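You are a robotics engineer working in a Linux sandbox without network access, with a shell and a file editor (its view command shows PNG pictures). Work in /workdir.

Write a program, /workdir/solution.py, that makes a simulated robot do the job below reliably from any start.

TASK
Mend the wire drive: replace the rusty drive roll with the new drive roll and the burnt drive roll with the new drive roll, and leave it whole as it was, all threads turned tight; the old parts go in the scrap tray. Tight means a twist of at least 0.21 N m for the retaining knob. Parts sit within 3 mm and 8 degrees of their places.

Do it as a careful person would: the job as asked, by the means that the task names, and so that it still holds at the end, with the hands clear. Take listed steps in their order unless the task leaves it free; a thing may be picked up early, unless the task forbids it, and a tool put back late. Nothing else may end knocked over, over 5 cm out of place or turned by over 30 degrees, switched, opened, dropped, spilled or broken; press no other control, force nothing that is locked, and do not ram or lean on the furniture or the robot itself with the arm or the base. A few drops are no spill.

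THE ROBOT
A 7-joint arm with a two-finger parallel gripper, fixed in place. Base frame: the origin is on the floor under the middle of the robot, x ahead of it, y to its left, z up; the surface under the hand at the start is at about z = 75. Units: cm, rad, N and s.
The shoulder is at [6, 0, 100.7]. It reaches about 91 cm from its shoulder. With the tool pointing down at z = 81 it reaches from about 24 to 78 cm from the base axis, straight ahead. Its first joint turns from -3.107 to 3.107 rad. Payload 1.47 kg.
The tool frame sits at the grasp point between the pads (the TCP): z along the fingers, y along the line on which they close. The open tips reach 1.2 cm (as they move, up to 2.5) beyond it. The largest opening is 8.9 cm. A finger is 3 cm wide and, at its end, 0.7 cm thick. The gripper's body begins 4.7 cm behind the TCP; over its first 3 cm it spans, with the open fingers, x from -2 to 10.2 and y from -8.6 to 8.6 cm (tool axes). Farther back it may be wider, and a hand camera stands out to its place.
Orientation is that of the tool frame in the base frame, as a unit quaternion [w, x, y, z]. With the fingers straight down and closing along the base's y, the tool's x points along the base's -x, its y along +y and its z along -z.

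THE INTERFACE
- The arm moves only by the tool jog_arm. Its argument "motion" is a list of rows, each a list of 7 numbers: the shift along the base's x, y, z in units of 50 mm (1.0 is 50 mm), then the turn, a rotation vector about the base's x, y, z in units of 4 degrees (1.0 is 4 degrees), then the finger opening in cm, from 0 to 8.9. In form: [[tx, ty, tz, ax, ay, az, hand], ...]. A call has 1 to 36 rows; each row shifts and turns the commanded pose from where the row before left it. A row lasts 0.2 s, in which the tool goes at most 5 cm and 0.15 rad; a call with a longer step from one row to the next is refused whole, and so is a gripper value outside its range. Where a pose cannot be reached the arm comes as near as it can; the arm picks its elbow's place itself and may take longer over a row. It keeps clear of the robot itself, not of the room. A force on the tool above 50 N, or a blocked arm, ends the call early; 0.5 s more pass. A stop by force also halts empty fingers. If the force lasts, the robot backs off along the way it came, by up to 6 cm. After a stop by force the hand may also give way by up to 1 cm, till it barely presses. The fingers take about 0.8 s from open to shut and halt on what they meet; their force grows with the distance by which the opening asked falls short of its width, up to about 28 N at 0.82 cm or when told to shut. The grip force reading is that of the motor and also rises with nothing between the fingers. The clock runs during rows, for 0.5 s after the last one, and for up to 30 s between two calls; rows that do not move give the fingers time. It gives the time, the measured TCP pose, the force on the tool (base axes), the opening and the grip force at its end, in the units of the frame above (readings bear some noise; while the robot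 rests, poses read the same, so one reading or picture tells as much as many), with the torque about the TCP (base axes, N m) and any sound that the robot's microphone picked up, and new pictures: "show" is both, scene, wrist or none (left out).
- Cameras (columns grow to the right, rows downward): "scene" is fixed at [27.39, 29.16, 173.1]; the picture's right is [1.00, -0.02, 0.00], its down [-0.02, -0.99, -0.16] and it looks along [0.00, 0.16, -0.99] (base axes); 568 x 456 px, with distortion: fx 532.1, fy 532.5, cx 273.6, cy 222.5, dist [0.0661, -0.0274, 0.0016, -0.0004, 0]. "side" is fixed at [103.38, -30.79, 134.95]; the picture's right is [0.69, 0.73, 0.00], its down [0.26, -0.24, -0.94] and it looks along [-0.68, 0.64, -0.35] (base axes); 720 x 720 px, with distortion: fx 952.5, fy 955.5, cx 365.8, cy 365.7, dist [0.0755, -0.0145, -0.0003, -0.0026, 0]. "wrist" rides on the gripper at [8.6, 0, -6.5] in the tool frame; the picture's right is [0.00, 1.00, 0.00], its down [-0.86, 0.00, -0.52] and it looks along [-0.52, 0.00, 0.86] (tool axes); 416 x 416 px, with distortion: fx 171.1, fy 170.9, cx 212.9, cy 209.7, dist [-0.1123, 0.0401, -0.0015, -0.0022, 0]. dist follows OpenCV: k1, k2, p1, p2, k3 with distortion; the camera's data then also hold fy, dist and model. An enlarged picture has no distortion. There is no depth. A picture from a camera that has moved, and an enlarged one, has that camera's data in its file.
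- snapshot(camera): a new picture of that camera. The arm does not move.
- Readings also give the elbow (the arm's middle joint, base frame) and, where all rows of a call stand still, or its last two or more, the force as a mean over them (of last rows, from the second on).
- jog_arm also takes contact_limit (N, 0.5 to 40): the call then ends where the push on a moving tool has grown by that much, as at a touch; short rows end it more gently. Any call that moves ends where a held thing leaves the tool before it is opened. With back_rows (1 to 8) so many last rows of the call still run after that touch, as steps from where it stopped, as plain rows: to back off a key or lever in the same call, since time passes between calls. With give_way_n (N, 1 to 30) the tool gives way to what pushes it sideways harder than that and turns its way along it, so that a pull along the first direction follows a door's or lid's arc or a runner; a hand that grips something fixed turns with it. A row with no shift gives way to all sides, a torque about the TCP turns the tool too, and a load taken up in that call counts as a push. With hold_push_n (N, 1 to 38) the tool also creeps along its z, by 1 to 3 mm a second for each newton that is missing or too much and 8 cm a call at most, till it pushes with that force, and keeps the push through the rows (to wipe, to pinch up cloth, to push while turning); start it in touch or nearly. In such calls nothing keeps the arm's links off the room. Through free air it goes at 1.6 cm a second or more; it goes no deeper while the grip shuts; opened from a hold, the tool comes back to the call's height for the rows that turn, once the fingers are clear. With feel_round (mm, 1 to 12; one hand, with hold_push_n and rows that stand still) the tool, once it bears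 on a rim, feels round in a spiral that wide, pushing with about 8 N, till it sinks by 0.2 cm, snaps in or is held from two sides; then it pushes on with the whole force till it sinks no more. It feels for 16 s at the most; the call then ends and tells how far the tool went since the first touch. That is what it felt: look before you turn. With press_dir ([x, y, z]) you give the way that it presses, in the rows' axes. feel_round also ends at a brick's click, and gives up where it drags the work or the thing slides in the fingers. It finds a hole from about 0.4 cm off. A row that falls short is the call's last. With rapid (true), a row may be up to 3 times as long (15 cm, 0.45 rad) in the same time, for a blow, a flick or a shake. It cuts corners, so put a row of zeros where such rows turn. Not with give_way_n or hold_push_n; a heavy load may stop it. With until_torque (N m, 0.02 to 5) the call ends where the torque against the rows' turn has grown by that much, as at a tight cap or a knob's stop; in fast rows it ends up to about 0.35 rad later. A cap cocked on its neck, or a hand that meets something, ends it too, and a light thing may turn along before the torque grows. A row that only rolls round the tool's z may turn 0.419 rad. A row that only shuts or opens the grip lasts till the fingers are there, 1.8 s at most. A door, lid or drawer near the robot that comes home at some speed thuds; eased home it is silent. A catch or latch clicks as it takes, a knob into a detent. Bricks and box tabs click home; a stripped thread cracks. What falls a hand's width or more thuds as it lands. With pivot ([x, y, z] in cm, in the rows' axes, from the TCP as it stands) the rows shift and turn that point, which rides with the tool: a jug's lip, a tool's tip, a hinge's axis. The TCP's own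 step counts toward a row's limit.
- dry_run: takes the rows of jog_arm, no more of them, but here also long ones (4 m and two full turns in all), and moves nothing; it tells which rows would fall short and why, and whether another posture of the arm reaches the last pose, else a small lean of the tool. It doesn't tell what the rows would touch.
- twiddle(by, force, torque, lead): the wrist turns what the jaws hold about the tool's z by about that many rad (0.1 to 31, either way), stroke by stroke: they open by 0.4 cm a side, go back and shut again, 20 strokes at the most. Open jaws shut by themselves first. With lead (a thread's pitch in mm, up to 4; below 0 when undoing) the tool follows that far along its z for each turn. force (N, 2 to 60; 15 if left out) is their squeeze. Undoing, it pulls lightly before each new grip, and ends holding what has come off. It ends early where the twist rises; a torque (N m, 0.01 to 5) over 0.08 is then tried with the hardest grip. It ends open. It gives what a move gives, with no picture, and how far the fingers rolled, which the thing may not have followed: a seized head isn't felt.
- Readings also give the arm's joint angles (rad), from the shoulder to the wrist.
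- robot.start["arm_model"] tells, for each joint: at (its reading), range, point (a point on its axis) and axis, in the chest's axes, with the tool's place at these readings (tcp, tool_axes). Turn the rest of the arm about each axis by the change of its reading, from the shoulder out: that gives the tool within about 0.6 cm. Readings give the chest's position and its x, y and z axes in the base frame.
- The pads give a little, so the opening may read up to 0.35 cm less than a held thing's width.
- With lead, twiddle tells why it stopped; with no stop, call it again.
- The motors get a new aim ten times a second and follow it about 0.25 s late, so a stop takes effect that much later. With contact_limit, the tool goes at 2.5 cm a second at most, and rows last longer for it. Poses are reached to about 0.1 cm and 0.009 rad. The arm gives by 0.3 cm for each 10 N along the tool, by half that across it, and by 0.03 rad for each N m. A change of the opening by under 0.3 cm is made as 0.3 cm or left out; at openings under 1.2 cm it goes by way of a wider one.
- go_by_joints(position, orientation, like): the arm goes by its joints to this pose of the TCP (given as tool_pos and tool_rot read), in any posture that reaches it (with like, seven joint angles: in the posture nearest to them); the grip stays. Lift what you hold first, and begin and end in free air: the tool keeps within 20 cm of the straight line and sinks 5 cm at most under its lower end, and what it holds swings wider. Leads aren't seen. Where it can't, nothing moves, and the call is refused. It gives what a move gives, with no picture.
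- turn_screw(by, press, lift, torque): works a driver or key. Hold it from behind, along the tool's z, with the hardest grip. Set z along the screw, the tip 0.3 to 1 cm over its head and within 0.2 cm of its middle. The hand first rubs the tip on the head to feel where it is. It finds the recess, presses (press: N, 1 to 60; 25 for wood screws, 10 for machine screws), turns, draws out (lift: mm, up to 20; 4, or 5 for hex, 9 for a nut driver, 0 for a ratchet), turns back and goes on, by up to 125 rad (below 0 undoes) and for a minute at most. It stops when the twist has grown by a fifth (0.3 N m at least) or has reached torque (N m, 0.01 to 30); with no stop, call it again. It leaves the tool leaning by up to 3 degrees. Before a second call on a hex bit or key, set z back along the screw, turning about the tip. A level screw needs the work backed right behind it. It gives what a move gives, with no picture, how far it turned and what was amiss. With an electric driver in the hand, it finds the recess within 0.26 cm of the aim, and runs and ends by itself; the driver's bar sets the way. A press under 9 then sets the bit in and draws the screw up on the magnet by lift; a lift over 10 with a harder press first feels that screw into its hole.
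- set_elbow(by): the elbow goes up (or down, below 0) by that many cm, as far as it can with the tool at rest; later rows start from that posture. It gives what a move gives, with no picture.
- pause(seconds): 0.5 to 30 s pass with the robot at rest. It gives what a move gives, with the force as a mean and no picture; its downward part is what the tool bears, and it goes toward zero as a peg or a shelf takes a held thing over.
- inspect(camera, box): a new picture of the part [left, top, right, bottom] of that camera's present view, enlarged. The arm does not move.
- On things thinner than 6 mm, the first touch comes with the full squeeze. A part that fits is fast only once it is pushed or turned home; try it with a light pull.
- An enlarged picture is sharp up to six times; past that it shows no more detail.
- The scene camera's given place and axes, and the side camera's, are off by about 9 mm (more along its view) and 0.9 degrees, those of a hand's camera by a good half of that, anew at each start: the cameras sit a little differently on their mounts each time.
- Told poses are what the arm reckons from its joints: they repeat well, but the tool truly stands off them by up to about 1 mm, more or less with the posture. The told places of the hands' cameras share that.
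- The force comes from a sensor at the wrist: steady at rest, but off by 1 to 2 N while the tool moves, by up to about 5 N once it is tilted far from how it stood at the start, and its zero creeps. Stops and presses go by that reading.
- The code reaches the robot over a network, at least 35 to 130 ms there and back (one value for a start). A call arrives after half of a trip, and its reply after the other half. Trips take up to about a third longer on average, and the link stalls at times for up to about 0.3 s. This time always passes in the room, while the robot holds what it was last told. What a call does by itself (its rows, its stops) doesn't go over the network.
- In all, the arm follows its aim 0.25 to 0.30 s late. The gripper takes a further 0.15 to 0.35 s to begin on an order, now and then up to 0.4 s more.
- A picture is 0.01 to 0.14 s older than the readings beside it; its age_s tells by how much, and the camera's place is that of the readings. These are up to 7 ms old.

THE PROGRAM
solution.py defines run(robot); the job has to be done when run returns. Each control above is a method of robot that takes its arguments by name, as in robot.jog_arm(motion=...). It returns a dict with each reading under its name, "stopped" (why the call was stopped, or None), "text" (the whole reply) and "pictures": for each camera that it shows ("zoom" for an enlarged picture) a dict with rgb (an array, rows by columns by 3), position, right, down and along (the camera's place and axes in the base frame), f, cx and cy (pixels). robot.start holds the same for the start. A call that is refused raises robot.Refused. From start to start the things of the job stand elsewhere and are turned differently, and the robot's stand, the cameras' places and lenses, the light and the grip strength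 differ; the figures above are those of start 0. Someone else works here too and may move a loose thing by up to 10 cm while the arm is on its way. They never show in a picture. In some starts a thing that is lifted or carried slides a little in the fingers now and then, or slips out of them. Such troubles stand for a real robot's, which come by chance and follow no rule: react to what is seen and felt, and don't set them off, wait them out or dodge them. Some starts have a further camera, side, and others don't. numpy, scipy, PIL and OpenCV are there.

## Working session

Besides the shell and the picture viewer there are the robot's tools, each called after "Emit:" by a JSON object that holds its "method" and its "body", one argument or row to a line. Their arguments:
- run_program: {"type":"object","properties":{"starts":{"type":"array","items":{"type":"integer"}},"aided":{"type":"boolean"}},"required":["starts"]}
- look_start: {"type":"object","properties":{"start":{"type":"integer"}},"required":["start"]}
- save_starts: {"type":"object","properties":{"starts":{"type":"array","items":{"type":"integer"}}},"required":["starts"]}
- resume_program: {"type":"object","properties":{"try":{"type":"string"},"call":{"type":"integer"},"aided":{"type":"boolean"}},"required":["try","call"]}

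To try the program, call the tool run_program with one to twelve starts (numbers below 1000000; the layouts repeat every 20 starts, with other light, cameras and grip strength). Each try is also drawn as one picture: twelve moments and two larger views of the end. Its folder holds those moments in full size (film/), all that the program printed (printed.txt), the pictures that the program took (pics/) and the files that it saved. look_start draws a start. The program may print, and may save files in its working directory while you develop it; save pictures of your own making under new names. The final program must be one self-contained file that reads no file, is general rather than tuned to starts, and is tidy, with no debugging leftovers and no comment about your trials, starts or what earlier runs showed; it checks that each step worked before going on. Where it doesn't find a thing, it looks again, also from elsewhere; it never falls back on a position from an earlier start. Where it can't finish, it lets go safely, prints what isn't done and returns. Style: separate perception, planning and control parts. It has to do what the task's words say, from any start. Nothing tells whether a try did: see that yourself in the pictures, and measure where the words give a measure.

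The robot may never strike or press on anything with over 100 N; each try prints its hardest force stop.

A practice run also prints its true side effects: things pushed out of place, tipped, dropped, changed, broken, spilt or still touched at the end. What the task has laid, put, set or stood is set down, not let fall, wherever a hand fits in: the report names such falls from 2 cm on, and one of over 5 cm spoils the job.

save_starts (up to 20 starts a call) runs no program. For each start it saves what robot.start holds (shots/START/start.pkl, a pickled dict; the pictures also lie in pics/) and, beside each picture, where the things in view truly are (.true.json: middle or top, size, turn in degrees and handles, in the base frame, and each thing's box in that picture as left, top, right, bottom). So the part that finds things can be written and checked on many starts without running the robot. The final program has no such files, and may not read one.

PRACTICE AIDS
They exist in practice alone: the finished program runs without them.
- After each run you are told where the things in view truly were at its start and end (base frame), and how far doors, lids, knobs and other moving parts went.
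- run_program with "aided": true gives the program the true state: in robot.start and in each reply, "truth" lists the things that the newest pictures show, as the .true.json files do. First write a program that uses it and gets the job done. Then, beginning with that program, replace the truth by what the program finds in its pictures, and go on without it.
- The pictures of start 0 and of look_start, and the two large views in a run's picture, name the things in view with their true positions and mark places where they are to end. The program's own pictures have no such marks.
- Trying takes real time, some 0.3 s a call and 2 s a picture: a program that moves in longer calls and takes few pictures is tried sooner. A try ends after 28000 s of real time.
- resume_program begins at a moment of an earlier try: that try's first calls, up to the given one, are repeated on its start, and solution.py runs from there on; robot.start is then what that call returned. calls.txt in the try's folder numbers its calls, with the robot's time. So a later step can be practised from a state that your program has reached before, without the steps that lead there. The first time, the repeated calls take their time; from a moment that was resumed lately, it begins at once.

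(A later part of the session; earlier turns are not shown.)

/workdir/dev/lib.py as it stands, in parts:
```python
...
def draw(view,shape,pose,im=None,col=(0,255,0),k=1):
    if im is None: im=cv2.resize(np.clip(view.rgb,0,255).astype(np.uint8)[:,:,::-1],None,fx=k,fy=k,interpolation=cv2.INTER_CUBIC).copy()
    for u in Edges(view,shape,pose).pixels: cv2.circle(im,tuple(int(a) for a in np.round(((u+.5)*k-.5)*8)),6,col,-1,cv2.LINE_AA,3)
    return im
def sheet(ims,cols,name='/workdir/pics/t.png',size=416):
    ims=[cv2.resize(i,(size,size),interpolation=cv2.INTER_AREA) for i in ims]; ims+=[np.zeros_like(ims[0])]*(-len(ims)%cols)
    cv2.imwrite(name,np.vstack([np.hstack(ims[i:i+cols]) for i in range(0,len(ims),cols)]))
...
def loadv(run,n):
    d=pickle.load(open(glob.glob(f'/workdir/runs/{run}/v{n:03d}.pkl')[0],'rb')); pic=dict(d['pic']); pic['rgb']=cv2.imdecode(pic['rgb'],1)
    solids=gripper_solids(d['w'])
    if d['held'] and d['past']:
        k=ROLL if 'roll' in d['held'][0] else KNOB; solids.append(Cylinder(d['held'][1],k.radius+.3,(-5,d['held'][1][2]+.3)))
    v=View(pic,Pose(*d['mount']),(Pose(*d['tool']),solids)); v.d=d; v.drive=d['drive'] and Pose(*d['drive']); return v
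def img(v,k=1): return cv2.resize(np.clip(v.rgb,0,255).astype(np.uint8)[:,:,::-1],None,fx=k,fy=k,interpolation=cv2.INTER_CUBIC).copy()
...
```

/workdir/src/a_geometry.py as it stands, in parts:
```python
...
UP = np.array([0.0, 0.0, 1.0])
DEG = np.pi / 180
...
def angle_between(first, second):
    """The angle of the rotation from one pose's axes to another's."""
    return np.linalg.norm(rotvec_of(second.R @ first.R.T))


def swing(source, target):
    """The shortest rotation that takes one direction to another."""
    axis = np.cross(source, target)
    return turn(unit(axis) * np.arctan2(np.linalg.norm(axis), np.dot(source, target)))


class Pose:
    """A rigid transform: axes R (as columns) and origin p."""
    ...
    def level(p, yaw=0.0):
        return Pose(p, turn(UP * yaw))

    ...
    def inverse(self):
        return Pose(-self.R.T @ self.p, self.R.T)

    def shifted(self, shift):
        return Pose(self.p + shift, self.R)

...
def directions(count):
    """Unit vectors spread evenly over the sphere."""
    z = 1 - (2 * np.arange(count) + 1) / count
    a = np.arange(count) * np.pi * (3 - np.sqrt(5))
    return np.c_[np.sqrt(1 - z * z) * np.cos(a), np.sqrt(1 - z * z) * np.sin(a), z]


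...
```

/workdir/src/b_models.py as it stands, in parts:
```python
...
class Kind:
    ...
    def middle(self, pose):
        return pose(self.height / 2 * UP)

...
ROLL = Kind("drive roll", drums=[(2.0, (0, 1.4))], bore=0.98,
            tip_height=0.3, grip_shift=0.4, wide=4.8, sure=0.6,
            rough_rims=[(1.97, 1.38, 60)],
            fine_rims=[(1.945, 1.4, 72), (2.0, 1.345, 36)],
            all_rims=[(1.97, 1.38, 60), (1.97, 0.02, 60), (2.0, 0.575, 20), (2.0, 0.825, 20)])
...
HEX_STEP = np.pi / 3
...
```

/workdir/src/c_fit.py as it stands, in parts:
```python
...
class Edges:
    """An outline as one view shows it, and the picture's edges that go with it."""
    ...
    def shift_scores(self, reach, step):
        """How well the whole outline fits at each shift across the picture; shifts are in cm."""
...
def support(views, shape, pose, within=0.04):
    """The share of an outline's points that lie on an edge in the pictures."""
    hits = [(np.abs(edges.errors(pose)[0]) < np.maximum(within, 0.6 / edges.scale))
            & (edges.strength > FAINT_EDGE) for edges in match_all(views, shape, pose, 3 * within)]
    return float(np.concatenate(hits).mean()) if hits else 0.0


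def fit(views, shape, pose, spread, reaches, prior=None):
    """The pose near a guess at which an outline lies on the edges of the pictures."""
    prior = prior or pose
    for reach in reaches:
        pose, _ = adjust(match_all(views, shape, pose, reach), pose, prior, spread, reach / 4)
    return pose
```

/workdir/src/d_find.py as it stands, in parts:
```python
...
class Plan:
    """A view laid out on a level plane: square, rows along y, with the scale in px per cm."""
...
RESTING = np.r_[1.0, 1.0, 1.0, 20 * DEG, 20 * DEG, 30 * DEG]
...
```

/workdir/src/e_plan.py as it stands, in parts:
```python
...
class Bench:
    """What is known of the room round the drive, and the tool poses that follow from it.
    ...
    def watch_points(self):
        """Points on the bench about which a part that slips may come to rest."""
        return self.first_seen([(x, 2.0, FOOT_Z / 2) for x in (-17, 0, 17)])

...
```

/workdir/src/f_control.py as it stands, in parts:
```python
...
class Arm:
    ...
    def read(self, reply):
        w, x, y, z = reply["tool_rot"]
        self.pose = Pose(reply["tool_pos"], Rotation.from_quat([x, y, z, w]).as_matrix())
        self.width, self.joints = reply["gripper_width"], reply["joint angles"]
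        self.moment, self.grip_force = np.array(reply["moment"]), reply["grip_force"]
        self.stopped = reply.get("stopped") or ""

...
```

View /workdir/pics/t.png

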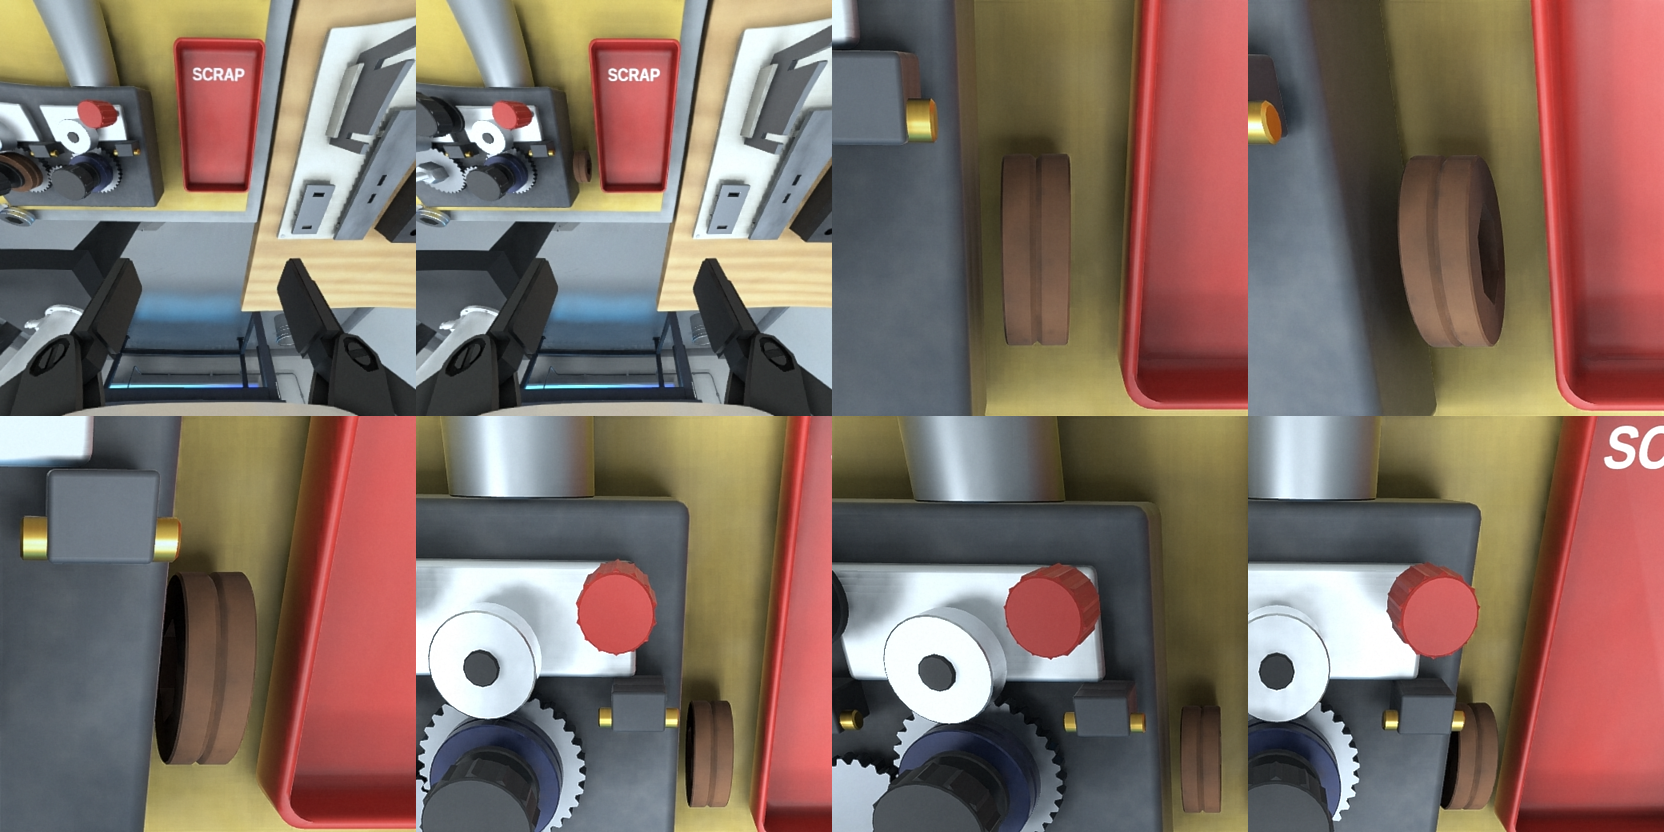

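```bash
cd /workdir && cat > /tmp/t.py <<'E'
exec(open('/workdir/dev/lib.py').read())
views=[loadv('025_start7',n) for n in range(22,27)]
near=np.array([42.88,47.34,76.39]); kind=ROLL
true=Pose([42.1,46.45,76.9],swing(UP,np.array([1.,0,0])))
best=max(((p:=fit(views,kind.contour,true@Pose.level((0,0,0),s*HEX_STEP/3),RESTING,(.35,.25,.15,.1,.06))),support(views,kind.contour,p))[::-1]+() for s in range(1))
for s in range(3):
    p=fit(views,kind.contour,true@Pose.level((0,0,0),s*HEX_STEP/3),RESTING,(.35,.25,.15,.1,.06)); print(kind.middle(p),p.axis,support(views,kind.contour,p),[round(support([v],kind.contour,p),2) for v in views])
ims=[draw(v,kind.contour,p) for v in views[:4]]
span = np.arange(-1.8, 1.9, 0.15)
middles = near + np.stack(np.meshgrid(span, span, span), -1).reshape(-1, 3)
lookups, guesses = {}, []
for axis in list(directions(100)[:50])+[np.array([1.,0,0])]:
    pose, total = Pose(near - axis * kind.height / 2, swing(UP, axis)), 0
    for view in views:
        shifts, scores = Edges(view, kind.contour, pose).shift_scores(2.2, 0.13)
        if view not in lookups:
            local, there = view.camera.inverse()(near), view.camera.inverse()(middles)
            lookups[view] = cKDTree(shifts).query(there[:, :2] * local[2] / there[:, 2:] - local[:2])[1]
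        total = total + scores[lookups[view]]
    guesses.append((total.max(), pose.shifted(middles[total.argmax()] - near)))
for s,g in sorted(guesses,key=lambda g:-g[0])[:12]: print(round(s,2),kind.middle(g).round(2),g.axis.round(2))
A,B=loadv('025_start7',8),loadv('025_start7',68); c=Bench(A.drive).watch_points()[0]
print(A.hand[0].p,B.hand[0].p,angle_between(A.hand[0],B.hand[0])/DEG,A.d['pic'].get('age_s'),B.d['pic'].get('age_s'))
plans=[Plan(v,c,14,6) for v in (A,B)]
old,new=(np.sqrt(p.rgb+20)*20 for p in plans); near=np.ones((3,3),np.uint8)
ex=np.maximum(new-cv2.dilate(old,near),cv2.erode(old,near)-new).max(-1)
ch=np.clip((ex-5)/15,0,1)*(plans[0].seen&plans[1].seen)
ims+=[img(A),img(B),np.uint8(plans[1].rgb[::-1,:,::-1]),np.uint8(np.dstack([ch*255]*3))[::-1]]
sheet(ims,4)
E
python3 /tmp/t.py
```

```text
[42.74377467 46.50327539 76.89242635] [ 9.99892659e-01  1.46449583e-02 -4.42089010e-04] 0.896969696969697 [0.97, 0.93, 0.84, 0.87, 0.9]
[42.74485812 46.50273622 76.89115375] [ 9.99894191e-01  1.45401856e-02 -4.36359617e-04] 0.8659638554216867 [0.96, 0.88, 0.79, 0.87, 0.88]
[42.74576406 46.50356135 76.89393502] [ 9.99890172e-01  1.48202748e-02 -5.70761113e-05] 0.8821752265861027 [0.94, 0.91, 0.82, 0.86, 0.92]
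25.09 [42.73 46.59 76.84] [1. 0. 0.]
24.26 [44.08 46.44 77.44] [ 0.95 -0.08  0.31]
23.62 [44.23 46.14 75.19] [0.95 0.26 0.15]
22.32 [43.03 46.44 77.14] [-0.13  0.48  0.87]
22.27 [41.83 46.89 78.19] [-0.97 -0.09  0.23]
22.2 [42.88 46.74 78.04] [0.22 0.29 0.93]
22.17 [43.03 46.59 76.84] [-0.18  0.16  0.97]
22.05 [43.03 46.74 78.04] [ 0.03 -0.31  0.95]
22.05 [42.58 46.74 77.89] [ 0.95 -0.29  0.05]
22.02 [43.03 46.29 76.39] [-0.54  0.22  0.81]
22.01 [42.88 46.59 77.74] [-0.41  0.58  0.71]
21.95 [42.88 46.74 78.04] [0.19 0.61 0.77]
[14.42 44.28 92.82] [14.45 44.23 92.82] 0.16208118336552751 0.026 0.028
```

View /workdir/pics/t.png

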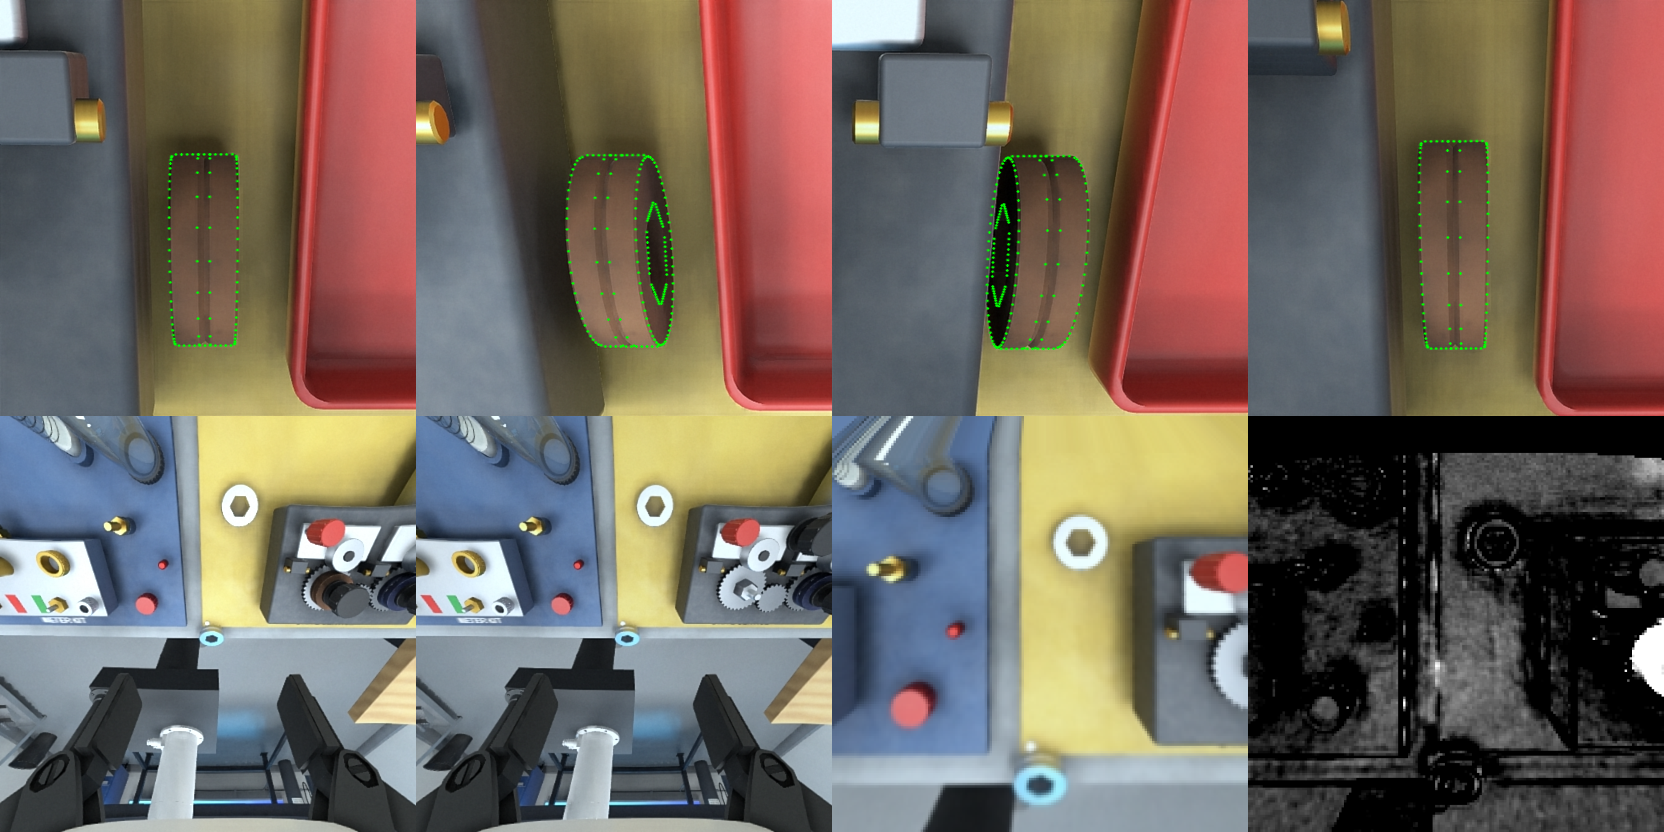

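```bash
cd /workdir; ls; cat build.sh drop.sh; wc -l src/*; cat dev/lib.py; cat dev/ed.py
```

```text
build.sh
dev
drop.sh
pics
runs
shots
solution.py
src
src_v17
start0
#!/bin/bash
cd /workdir
cat src/[a-z]*.py > solution.py
[ "$1" = final ] || cat dev/hook.py >> solution.py
python3 -c "import ast;ast.parse(open('/workdir/solution.py').read())" && wc -l solution.py
#!/bin/bash
cd /workdir; ./build.sh; cat dev/x_drop.py >> solution.py; echo "SEED, WHICH, STOP_AFTER = $1, $2, $3" >> solution.py
  201 src/a_geometry.py
  214 src/b_models.py
  175 src/c_fit.py
  342 src/d_find.py
  311 src/e_plan.py
  164 src/f_control.py
  546 src/g_job.py
 1953 total
import sys,pickle,glob,json,time
for f in ['a_geometry','b_models','c_fit','d_find']: exec(compile(open(f'/workdir/src/{f}.py').read(),f'/workdir/src/{f}.py','exec'))
def truth(s):
    seen={}
    for f in sorted(glob.glob(f'/workdir/shots/{s}/pics/*.true.json')):
        for t in json.load(open(f))['things']: seen[(t['name'],tuple(t.get('centre',t.get('top'))))]=t
    return list(seen.values())
def draw(view,shape,pose,im=None,col=(0,255,0),k=1):
    if im is None: im=cv2.resize(np.clip(view.rgb,0,255).astype(np.uint8)[:,:,::-1],None,fx=k,fy=k,interpolation=cv2.INTER_CUBIC).copy()
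    for u in Edges(view,shape,pose).pixels: cv2.circle(im,tuple(int(a) for a in np.round(((u+.5)*k-.5)*8)),6,col,-1,cv2.LINE_AA,3)
    return im
def sheet(ims,cols,name='/workdir/pics/t.png',size=416):
    ims=[cv2.resize(i,(size,size),interpolation=cv2.INTER_AREA) for i in ims]; ims+=[np.zeros_like(ims[0])]*(-len(ims)%cols)
    cv2.imwrite(name,np.vstack([np.hstack(ims[i:i+cols]) for i in range(0,len(ims),cols)]))
for f in ['e_plan','f_control','g_job']: exec(compile(open(f'/workdir/src/{f}.py').read(),f'/workdir/src/{f}.py','exec'))
def loadv(run,n):
    d=pickle.load(open(glob.glob(f'/workdir/runs/{run}/v{n:03d}.pkl')[0],'rb')); pic=dict(d['pic']); pic['rgb']=cv2.imdecode(pic['rgb'],1)
    solids=gripper_solids(d['w'])
    if d['held'] and d['past']:
        k=ROLL if 'roll' in d['held'][0] else KNOB; solids.append(Cylinder(d['held'][1],k.radius+.3,(-5,d['held'][1][2]+.3)))
    v=View(pic,Pose(*d['mount']),(Pose(*d['tool']),solids)); v.d=d; v.drive=d['drive'] and Pose(*d['drive']); return v
def img(v,k=1): return cv2.resize(np.clip(v.rgb,0,255).astype(np.uint8)[:,:,::-1],None,fx=k,fy=k,interpolation=cv2.INTER_CUBIC).copy()
def dots(v,pts,im,k=1,lo=74,hi=87):
    for p,u in zip(pts,v.project(pts)):
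        c=cv2.applyColorMap(np.uint8([[np.clip((p[2]-lo)/(hi-lo),0,1)*255]]),cv2.COLORMAP_JET)[0,0]
        cv2.circle(im,tuple(int(a) for a in (u+.5)*k),1,tuple(int(a) for a in c),-1)
    return im
def topview(pts,c,half=14,px=30,lo=74,hi=87):
    im=np.zeros((2*half*px,2*half*px,3),np.uint8)+30
    for p in pts[np.argsort(pts[:,2])]:
        col=cv2.applyColorMap(np.uint8([[np.clip((p[2]-lo)/(hi-lo),0,1)*255]]),cv2.COLORMAP_JET)[0,0]
        cv2.circle(im,(int((p[0]-c[0]+half)*px),int((c[1]+half-p[1])*px)),3,tuple(int(a) for a in col),-1)
    cv2.circle(im,(half*px,half*px),2*px,(255,255,255),1)
    return im
def edit(p,*pairs):
    p='/workdir/'+(p if '/' in p else 'src/'+p); s=open(p).read()
    for a,b in pairs:
        assert s.count(a)==1,(p,s.count(a),a)
        s=s.replace(a,b)
    open(p,'w').write(s)
def between(p,a,b,new):
    p='/workdir/'+(p if '/' in p else 'src/'+p); s=open(p).read()
    i=s.index(a); j=s.index(b,i) if b else len(s)
    open(p,'w').write(s[:i]+new+s[j:])
```

```bash
cd /workdir; cat src/a_geometry* src/b_models* src/c_fit*
```

```text
"""Replace both rolls of a wire drive and screw the retaining knobs tight again.

Lengths are in cm and angles in rad. The parts of the file are: geometry, the models of the
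things and of the hand, perception, planning, control, and the job that strings them together.
"""
import cv2
import numpy as np
from scipy import ndimage
from scipy.spatial import cKDTree
from scipy.spatial.transform import Rotation

# ----------------------------------------------------------------------------------------------
# Geometry
# ----------------------------------------------------------------------------------------------

UP = np.array([0.0, 0.0, 1.0])
DEG = np.pi / 180


def wrap(angle, period=2 * np.pi):
    return (angle + period / 2) % period - period / 2


def unit(vector):
    return vector / (np.linalg.norm(vector, axis=-1, keepdims=True) + 1e-12)


def heading(yaw):
    return np.array([np.cos(yaw), np.sin(yaw), 0.0])


def turn(rotvec):
    return Rotation.from_rotvec(rotvec).as_matrix()


def rotvec_of(matrix):
    return Rotation.from_matrix(matrix).as_rotvec()


def angle_between(first, second):
    """The angle of the rotation from one pose's axes to another's."""
    return np.linalg.norm(rotvec_of(second.R @ first.R.T))


def swing(source, target):
    """The shortest rotation that takes one direction to another."""
    axis = np.cross(source, target)
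    return turn(unit(axis) * np.arctan2(np.linalg.norm(axis), np.dot(source, target)))


class Pose:
    """A rigid transform: axes R (as columns) and origin p."""

    def __init__(self, p=(0, 0, 0), R=None):
        self.p = np.array(p, float)
        self.R = np.eye(3) if R is None else np.array(R, float)

    @staticmethod
    def level(p, yaw=0.0):
        return Pose(p, turn(UP * yaw))

    @staticmethod
    def hanging(p, yaw):
        """A tool pose with the fingers straight down and the camera towards yaw."""
        return Pose(p, turn(UP * yaw) @ np.diag([1.0, -1.0, -1.0]))

    def __matmul__(self, other):
        return Pose(self(other.p), self.R @ other.R)

    def __call__(self, points):
        return np.asarray(points, float) @ self.R.T + self.p

    def inverse(self):
        return Pose(-self.R.T @ self.p, self.R.T)

    def shifted(self, shift):
        return Pose(self.p + shift, self.R)

    def nudged(self, step):
        """Moved by a shift and a rotation vector, both in its own axes."""
        return self @ Pose(step[:3], turn(step[3:]))

    @property
    def axis(self):
        return self.R[:, 2]

    @property
    def tilt(self):
        """The angle between the z axis and the plumb line."""
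        return np.arccos(min(1.0, abs(self.axis[2])))

    @property
    def yaw(self):
        """The heading of the x axis once the z axis has been swung plumb."""
        x = swing(self.axis, UP * (1 if self.axis[2] >= 0 else -1)) @ self.R[:, 0]
        return np.arctan2(x[1], x[0])


def directions(count):
    """Unit vectors spread evenly over the sphere."""
    z = 1 - (2 * np.arange(count) + 1) / count
    a = np.arange(count) * np.pi * (3 - np.sqrt(5))
    return np.c_[np.sqrt(1 - z * z) * np.cos(a), np.sqrt(1 - z * z) * np.sin(a), z]


class Outline:
    """Points along a thing's edges, with their tangents.

    The thing lies to the left of the tangent, seen from above; shade is 1 where it is lighter
    than what is beside it, -1 where it is darker and 0 where either may be.
    """

    def __init__(self, points, tangents, shade=0):
        self.points = np.asarray(points, float)
        self.tangents = unit(np.asarray(tangents, float))
        self.shade = np.zeros(len(self.points)) + shade

    def __add__(self, other):
        return Outline(np.vstack([self.points, other.points]),
                       np.vstack([self.tangents, other.tangents]),
                       np.concatenate([self.shade, other.shade]))

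    def __len__(self):
        return len(self.points)

    def only(self, keep):
        return Outline(self.points[keep], self.tangents[keep], self.shade[keep])


def circle(centre, radius, count, shade=0):
    a = np.arange(count) * 2 * np.pi / count
    rim = np.c_[np.cos(a), np.sin(a), 0 * a]
    return Outline(np.asarray(centre) + radius * rim, np.cross(UP, rim), shade)


def polygon(corners, spacing, shade=0, margin=0.0):
    corners = np.asarray(corners, float)
    points, tangents = [], []
    for a, b in zip(corners, np.roll(corners, -1, 0)):
        length = np.linalg.norm(b - a)
        count = max(1, round((length - 2 * margin) / spacing))
        along = margin + (np.arange(count) + 0.5) / count * (length - 2 * margin)
        points += [a + (b - a) * s / length for s in along]
        tangents += [b - a] * count
    return Outline(points, tangents, shade)


def rectangle(x, y, z):
    return [(x[0], y[0], z), (x[1], y[0], z), (x[1], y[1], z), (x[0], y[1], z)]


class Box:
    """A solid between limits in x, y and z."""

    def __init__(self, x, y, z):
        limits = np.sort(np.array([x, y, z], float))
        self.centre, self.half = limits.mean(1), np.diff(limits)[:, 0] / 2
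        self.top = limits[2, 1]

    def cover(self, spacing):
        """Points over the top face."""
        x, y = [np.linspace(c - h, c + h, int(2 * h / spacing) + 2)
                for c, h in zip(self.centre[:2], self.half)]
        return np.array([(a, b, self.top) for a in x for b in y])

    def distance(self, points):
        over = np.abs(points - self.centre) - self.half
        return np.linalg.norm(np.maximum(over, 0), axis=-1) + np.minimum(over.max(-1), 0)


class Cylinder:
    """A solid whose axis runs along z."""

    def __init__(self, centre, radius, z):
        self.centre, self.radius, self.z = np.array(centre[:2], float), radius, z
        self.top = z[1]

    def cover(self, spacing):
        """Points over the top face."""
        return np.vstack([circle((*self.centre, self.top), r, int(7 * r / spacing) + 1).points
                          for r in np.arange(self.radius, 0, -spacing)])

    def distance(self, points):
        out = np.linalg.norm(points[..., :2] - self.centre, axis=-1) - self.radius
        over = np.maximum(self.z[0] - points[..., 2], points[..., 2] - self.z[1])
        return (np.hypot(np.maximum(out, 0), np.maximum(over, 0))
                + np.minimum(np.maximum(out, over), 0))


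def distance_to(solids, points):
    return np.min([solid.distance(points) for solid in solids], axis=0)


def hidden_by(solids, points, eye, margin=0.0):
    """Which points cannot be seen from the eye for these solids."""
    steps = np.r_[0.2:4:0.25, 4:20:0.6]
    ray = eye - points
    steps = np.minimum(steps, np.linalg.norm(ray, axis=1)[:, None] - 2.5)
    samples = points[:, None] + unit(ray)[:, None] * steps[..., None]
    return (distance_to(solids, samples) < np.minimum(margin, steps * 0.2 - 0.06)).any(1)


# ----------------------------------------------------------------------------------------------
# Models: the hand, the wire drive, its loose parts and the tray
# ----------------------------------------------------------------------------------------------

SURFACE_Z = 75.0
FULL_OPENING = 8.9
MOUNT_SPREAD = np.r_[[0.6] * 3, [0.6 * DEG] * 3]


def tip_reach(opening):
    """How far the fingertips stand beyond the TCP."""
    return np.interp(opening, [0, 3, 4, 5, 6, FULL_OPENING], [2.55, 2.5, 2.43, 2.3, 2.12, 1.25])


def gripper_solids(opening, back=-30.0):
    """The gripper in the tool frame, each piece drawn out backwards as it sweeps on its way in."""
    tip, half = tip_reach(opening), opening / 2
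    solids = [Box((-2.1, 2.1), (-5.2, 5.2), (back, -4.7)),
              Box((-3.4, 3.4), (-5.2, 5.2), (back, -10.0)),
              Box((-5.4, 0.0), (-1.8, 1.8), (back, -8.0))]
    for s in (-1, 1):
        solids += [Box((-1.5, 1.5), (s * half, s * (half + 0.7)), (back, tip)),
                   Box((-1.0, 1.0), (s * half, s * (half + 1.5)), (back, tip - 1.1)),
                   Box((-1.3, 1.3), (s * half, s * (half + 3.2)), (back, tip - 4.2)),
                   Box((-0.8, 0.8), (s * half, s * min(8.6, half + 5.2)), (back, tip - 5.6))]
    return solids


def hand_solids(opening):
    return gripper_solids(opening) + [Box((6.8, 10.3), (-1.8, 1.8), (-30, -4.7)),
                                      Box((2.0, 8.0), (-0.8, 0.8), (-30, -7.5))]


class Kind:
    """A turned part made of drums. Its frame has its origin in the bottom face and z along its axis.

    It is held by its first drum, with the fingertips tip_height over the bottom face and its axis
    grip_shift towards the camera; the fingers pass it at the opening wide. It counts as seen when
    the share sure of its outline lies on a picture's edges. Rims are circles, given by their
    radius, height and number of points.
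    """

    def __init__(self, name, drums, tip_height, grip_shift, wide, sure, rough_rims, fine_rims,
                 all_rims, bore=None):
        self.name, self.sure = name, sure
        self.tip_height, self.grip_shift, self.wide = tip_height, grip_shift, wide
        self.solids = [Cylinder((0, 0), radius, z) for radius, z in drums]
        self.radius, (waist, self.height) = drums[0]
        self.width, self.grip_height = 2 * self.radius, (waist + self.height) / 2
        self.rough_rims, self.fine_rims, self.all_rims = rough_rims, fine_rims, all_rims
        self.rim_points = np.vstack([circle((0, 0, z), radius, 24).points
                                     for radius, ends in drums for z in ends])
        self.bore = []
        if bore:
            a = (np.arange(6) + 0.5) * np.pi / 3
            corners = np.c_[np.cos(a), np.sin(a), 0 * a] * bore / np.cos(np.pi / 6)
            self.bore = [polygon(corners + UP * z, 0.1, margin=0.1) for z in (self.height, 0)]

    def visible(self, rims, more, eye):
        first, *others = [circle((0, 0, z), radius, count) for radius, z, count in rims] + more
        outline = sum(others, first)
        return outline.only(~hidden_by(self.solids, outline.points, eye))

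    def contour(self, eye):
        """The edges that are seen from whichever side the eye is on."""
        flanks, distance = [], np.linalg.norm(eye[:2])
        for drum in self.solids:
            if distance > 2 * drum.radius:
                z = np.arange(drum.z[0] + 0.1, drum.z[1], 0.12)[:, None]
                for side in (-1, 1):
                    a = np.arctan2(eye[1], eye[0]) + side * np.arccos(drum.radius / distance)
                    flanks.append(Outline(drum.radius * heading(a) + z * UP, 0 * z + UP))
        return self.visible(self.all_rims, self.bore + flanks, eye)

    def from_above(self, rims, eye):
        if unit(eye - self.height * UP)[2] < 0.25:
            return self.contour(eye)
        return self.visible(rims, self.bore[:1], eye)

    def rough(self, eye):
        return self.from_above(self.rough_rims, eye)

    def fine(self, eye):
        return self.from_above(self.fine_rims, eye)

    def face(self, eye):
        return self.from_above(self.fine_rims[:1], eye)

    def cover(self, pose):
        return pose(np.vstack([solid.cover(0.4) for solid in self.solids] + [self.rim_points]))

    def middle(self, pose):
        return pose(self.height / 2 * UP)

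    def grip_point(self, pose):
        return pose(self.grip_height * UP)

    def facing(self, pose, direction):
        """The same pose, told with the axis towards a direction if the part's ends are alike."""
        if self.bore and pose.axis @ direction < 0:
            return pose @ Pose(self.height * UP, turn([np.pi, 0, 0]))
        return pose

    def bottom(self, pose):
        """The height of the part's lowest point."""
        return pose(self.rim_points)[:, 2].min()


ROLL = Kind("drive roll", drums=[(2.0, (0, 1.4))], bore=0.98,
            tip_height=0.3, grip_shift=0.4, wide=4.8, sure=0.6,
            rough_rims=[(1.97, 1.38, 60)],
            fine_rims=[(1.945, 1.4, 72), (2.0, 1.345, 36)],
            all_rims=[(1.97, 1.38, 60), (1.97, 0.02, 60), (2.0, 0.575, 20), (2.0, 0.825, 20)])
KNOB = Kind("retaining knob", drums=[(1.5, (1.4, 2.8)), (0.9, (0.4, 1.4)), (1.35, (0, 0.4))],
            tip_height=0.7, grip_shift=0.0, wide=3.7, sure=0.45,
            rough_rims=[(1.46, 2.78, 60), (1.47, 1.4, 30), (1.35, 0.0, 30)],
            fine_rims=[(1.44, 2.8, 60), (1.485, 2.755, 60), (1.475, 1.4, 60), (1.31, 0.4, 30),
                       (1.35, 0.02, 60)],
            all_rims=[(1.47, 2.78, 48), (1.475, 1.41, 48), (1.34, 0.39, 44), (1.34, 0.01, 44)])

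# The drive's frame lies midway between the two shafts at the height of the gears' top faces,
# with x along the wire and y towards the pressure rollers.
SHAFT_X = 4.2
DECK_Z = -0.8
FOOT_Z = -5.8
STUD_TOP = 2.7
THREAD_START = 2.15
THREAD_PITCH_MM = 1.25
TIGHT_TWIST = 0.21
HEX_STEP = np.pi / 3
DECK_MIDDLE, DECK_HALF = np.array([0.0, 1.2]), np.array([10.0, 6.5])
DECK_CORNER = np.array([8.0, -3.4, DECK_Z])
KNOB_STAND = np.array([0.0, 5.4, -0.2])
FREE_BEHIND = 17.0
TRAY_SIZE = np.array([8.8, 16.0])
TRAY_WALL = 0.6
TRAY_FLOOR, TRAY_RIM = 0.4, 2.5


def gear(centre, teeth, root, tip):
    corners = (np.arange(teeth)[:, None] - 0.38 + [-0.395, -0.145, 0.145, 0.395]).ravel()
    a, r = corners * 2 * np.pi / teeth, np.tile([root, tip, tip, root], teeth)
    outline = polygon(np.c_[r * np.cos(a), r * np.sin(a), 0 * a] + centre, 1.0, shade=1)
    return outline.only(np.arange(len(outline)) % 2 == 0)


def drive_solids():
    solids = [Box((-10, 10), (-5.3, 7.7), (FOOT_Z, DECK_Z)),
              Box((2.3, 6.7), (7.7, 13.7), (FOOT_Z, -1.1)),
              Box((-8.5, 8.5), (3.0, 6.2), (DECK_Z, -0.2)),
              Cylinder((0, -1.2), 1.75, (DECK_Z, 0))]
    for x in (-8.6, 0, 8.6):
        solids += [Box((x - 0.8, x + 0.8), (1.75, 2.9), (DECK_Z, 1.2)),
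                   Box((x - 1.3, x + 1.3), (1.7, 2.3), (0.4, 1.0))]
    for s in (-1, 1):
        solids += [Cylinder((s * SHAFT_X, 0), 2.7, (DECK_Z, 0)),
                   Cylinder((s * SHAFT_X, 3.63), 1.5, (0, 1.4)),
                   Cylinder((s * 8.0, 5.45), 0.97, (1.6, 3.9))]
    return solids


def shaft_solids(x, count=2):
    """A shaft with so many parts on it: first its roll, then its knob."""
    parts = [Cylinder((x, 0), ROLL.radius, (0, ROLL.height)),
             Cylinder((x, 0), KNOB.radius + 0.07, (ROLL.height, ROLL.height + KNOB.height))]
    return [Cylinder((x, 0), 1.1, (0, ROLL.height)),
            Cylinder((x, 0), 0.4, (ROLL.height, STUD_TOP))] + parts[:count]


class DriveShape:
    """The edges of the drive that are there whatever is on its shafts."""

    def __init__(self):
        plain = polygon(rectangle((-9.94, 9.94), (-5.24, 7.65), -1.0), 1.0, -1, margin=0.8)
        self.teeth = gear((0, -1.2, 0), 21, 1.55, 1.75)
        for s in (-1, 1):
            plate = rectangle(sorted([s * 0.83, s * 8.46]), (3.04, 6.17), -0.2)
            plain += (polygon(plate, 0.4, 1, margin=0.3)
                      + circle((s * SHAFT_X, 3.63, 1.5), 0.5, 20, -1)
                      + circle((s * SHAFT_X, 3.63, 1.4), 1.46, 20, 1)
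                      + circle((s * 8.0, 5.45, 3.9), 0.88, 12))
            self.teeth += gear((s * SHAFT_X, 0, 0), 33, 2.5, 2.7)
        self.plain = plain
        self.blockers = [solid for solid in drive_solids() if solid.top > 0.5]
        self.blockers += shaft_solids(-SHAFT_X) + shaft_solids(SHAFT_X)

    def visible(self, outline, eye):
        return outline.only(~hidden_by(self.blockers, outline.points + 0.1 * UP, eye, 0.1))

    def rough(self, eye):
        return self.visible(self.plain, eye)

    def fine(self, eye):
        return self.visible(self.plain + self.teeth, eye)

    def gears(self, eye):
        return self.visible(self.teeth, eye)

    @staticmethod
    def picture(x, y):
        """Roughly how light the drive and what is round it look from above."""
        side = np.abs(x)
        light = np.where((side < 10) & (y > -5.3) & (y < 7.7), 0.25, 0.6)
        light[(side > 0.8) & (side < 8.5) & (y > 3) & (y < 6.2)] = 0.85
        for (cx, cy), radius, value in [((0, -1.2), 1.7, 0.6), ((SHAFT_X, 0), 2.6, 0.6),
                                        ((SHAFT_X, 0), 2.0, 0.25), ((SHAFT_X, 3.6), 1.5, 0.8),
                                        ((SHAFT_X, 3.6), 0.5, 0.3), ((8.0, 5.45), 0.9, 0.4)]:
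            light[np.hypot(side - cx, y - cy) < radius] = value
        return light


DRIVE = DriveShape()


# ----------------------------------------------------------------------------------------------
# Perception: pictures and the fitting of outlines to them
# ----------------------------------------------------------------------------------------------

def told_pose(picture):
    axes = np.c_[picture["right"], picture["down"], picture["along"]]
    return Pose(picture["position"], Rotation.from_matrix(axes).as_matrix())


class Lens:
    def __init__(self, picture):
        self.f = np.array([picture["f"], picture.get("fy", picture["f"])], float)
        self.centre = np.array([picture["cx"], picture["cy"]], float)
        self.dist = picture.get("dist")
        self.size = np.array(picture["rgb"].shape[1::-1])

    def project(self, local):
        """The pixels of points given in the camera's axes."""
        xy = np.clip(local[..., :2] / np.maximum(local[..., 2:], 0.5), -2.5, 2.5)
        if self.dist is not None:
            k1, k2, p1, p2, k3 = self.dist
            x, y = xy[..., 0], xy[..., 1]
            r2 = x * x + y * y
            gain = 1 + r2 * (k1 + r2 * (k2 + r2 * k3))
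            xy = np.stack([x * gain + 2 * p1 * x * y + p2 * (r2 + 2 * x * x),
                           y * gain + p1 * (r2 + 2 * y * y) + 2 * p2 * x * y], -1)
        return xy * self.f + self.centre

    def shows(self, pixels, border=2):
        return ((pixels >= border) & (pixels <= self.size - 1 - border)).all(-1)


class View:
    """A picture with its camera; hand holds the tool's pose and the solids that ride on it."""

    def __init__(self, picture, mount=None, hand=None):
        self.rgb = picture["rgb"].astype(np.float32)
        self.lens = Lens(picture)
        self.told = told_pose(picture)
        self.camera = self.told @ (mount or Pose())
        self.hand = hand
        self.smooth = cv2.GaussianBlur(np.sqrt(self.rgb + 20) * 20, (0, 0), 0.8)

    def project(self, points):
        return self.lens.project(self.camera.inverse()(points))

    def sample(self, pixels, image=None):
        pixels = pixels.astype(np.float32)
        return cv2.remap(self.smooth if image is None else image, pixels[..., 0], pixels[..., 1],
                         cv2.INTER_LINEAR, borderMode=cv2.BORDER_REPLICATE)

    def sees(self, points):
        seen = self.lens.shows(self.project(points))
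        if self.hand:
            tool, solids = self.hand
            back = tool.inverse()
            seen &= ~hidden_by(solids, back(points), back(self.camera.p), 0.15)
        return seen


class Edges:
    """An outline as one view shows it, and the picture's edges that go with it."""

    def __init__(self, view, shape, pose):
        outline = shape(pose.inverse()(view.camera.p))
        outline = outline.only(view.sees(pose(outline.points)))
        local = (view.camera.inverse() @ pose)(outline.points)
        self.view, self.points, self.shade = view, outline.points, outline.shade
        self.pixels = view.lens.project(local)
        along = unit(view.project(pose(outline.points + 0.02 * outline.tangents)) - self.pixels)
        self.along, self.normals = along, along[:, ::-1] * [1, -1]
        self.scale = view.lens.f[0] / np.maximum(local[:, 2], 1)
        self.targets = self.strength = None

    def contrast(self, change):
        """How well changes of colour across the edges suit the outline."""
        size = np.linalg.norm(change, axis=-1) / np.sqrt(3)
        shade = self.shade.reshape((-1,) + (1,) * (size.ndim - 1))
        return np.where(shade * change.mean(-1) < 0, 0, size)

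    def match(self, reach):
        """Find the edge within reach of each point, along its normal."""
        width = np.maximum(reach * self.scale, 1.5)[:, None]
        steps = np.arange(-np.ceil(width.max()) - 1.5, np.ceil(width.max()) + 1.6, 0.5)
        line = self.pixels[:, None] + self.normals[:, None] * steps[:, None]
        colour = sum(self.view.sample(line + s * self.along[:, None]) for s in (-1, 0, 1)) / 3
        slope, steps = self.contrast(colour[:, 2:] - colour[:, :-2]), steps[1:-1]
        before, here, after = slope[:, :-2], slope[:, 1:-1], slope[:, 2:]
        steps = steps[1:-1]
        peak = (here >= before) & (here > after) & (np.abs(steps) <= width)
        best = np.argmax(peak * np.sqrt(here) * np.exp(-(steps / width) ** 2), axis=1)
        at = np.arange(len(best)), best
        between = (before[at] - after[at]) / np.minimum(
            2 * (before[at] - 2 * here[at] + after[at]), -1e-6)
        offset = steps[best] + 0.5 * np.clip(between, -0.5, 0.5)
        self.targets = self.pixels + self.normals * offset[:, None]
        self.strength = here[at] * peak[at]
        return self

    def shift_scores(self, reach, step):
        """How well the whole outline fits at each shift across the picture; shifts are in cm."""
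        scale = np.median(self.scale)
        step = max(step, 1 / scale)
        span = np.arange(-np.ceil(reach / step), np.ceil(reach / step) + 1) * step
        shifts = np.stack(np.meshgrid(span, span), -1).reshape(-1, 2)
        at = self.pixels[:, None] + shifts * self.scale[:, None, None]
        across = self.normals[:, None] * 1.5 * step * scale
        change = self.view.sample(at + across) - self.view.sample(at - across)
        return shifts, np.sqrt(np.minimum(self.contrast(change), 60)).mean(0)

    def best_shift(self, reach):
        """The sideways shift of the whole outline, in the base frame, that fits the best."""
        shifts, scores = self.shift_scores(reach, 0.05)
        return self.view.camera.R[:, :2] @ shifts[scores.argmax()]

    def errors(self, pose):
        """The distances from the matched edges in cm, and their derivatives."""
        relative = self.view.camera.inverse() @ pose
        local = relative(self.points)
        error = ((self.view.lens.project(local) - self.targets) * self.normals).sum(1) / self.scale
        push = np.c_[self.normals, -(self.normals * local[:, :2]).sum(1) / local[:, 2]]
        own = push @ relative.R
        return error, np.c_[own, np.cross(self.points, own), -push, -np.cross(local, push)]


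EDGE_NOISE = 0.04
FAINT_EDGE = 2.5


def adjust(matches, pose, prior, spread, tolerance, mount=None):
    """Move a pose, and the camera's mount if one is given, onto matched edges."""
    free = 6 if mount is None else 12
    stiffness = 1 / np.r_[spread, MOUNT_SPREAD][:free] ** 2
    for _ in range(4):
        offset = prior.inverse() @ pose
        drift = np.r_[offset.p, rotvec_of(offset.R)]
        if mount is not None:
            drift = np.r_[drift, mount.p, rotvec_of(mount.R)]
            for edges in matches:
                edges.view.camera = edges.view.told @ mount
        normal, pull = np.diag(stiffness), -stiffness * drift
        for edges in matches:
            error, slopes = edges.errors(pose)
            weight = (edges.strength ** 2 / (edges.strength ** 2 + 4 * FAINT_EDGE ** 2)
                      / (1 + (error / np.maximum(tolerance, 0.3 / edges.scale)) ** 2)
                      / EDGE_NOISE ** 2)
            normal += slopes[:, :free].T * weight @ slopes[:, :free]
            pull -= slopes[:, :free].T @ (weight * error)
        step = np.linalg.solve(normal, pull)
        pose = pose.nudged(step[:6])
        if mount is not None:
            mount = mount.nudged(step[6:])
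    return pose, mount


def match_all(views, shape, pose, reach):
    found = [Edges(view, shape, pose) for view in views]
    return [edges.match(reach) for edges in found if len(edges.points) >= 8]


def support(views, shape, pose, within=0.04):
    """The share of an outline's points that lie on an edge in the pictures."""
    hits = [(np.abs(edges.errors(pose)[0]) < np.maximum(within, 0.6 / edges.scale))
            & (edges.strength > FAINT_EDGE) for edges in match_all(views, shape, pose, 3 * within)]
    return float(np.concatenate(hits).mean()) if hits else 0.0


def fit(views, shape, pose, spread, reaches, prior=None):
    """The pose near a guess at which an outline lies on the edges of the pictures."""
    prior = prior or pose
    for reach in reaches:
        pose, _ = adjust(match_all(views, shape, pose, reach), pose, prior, spread, reach / 4)
    return pose
```

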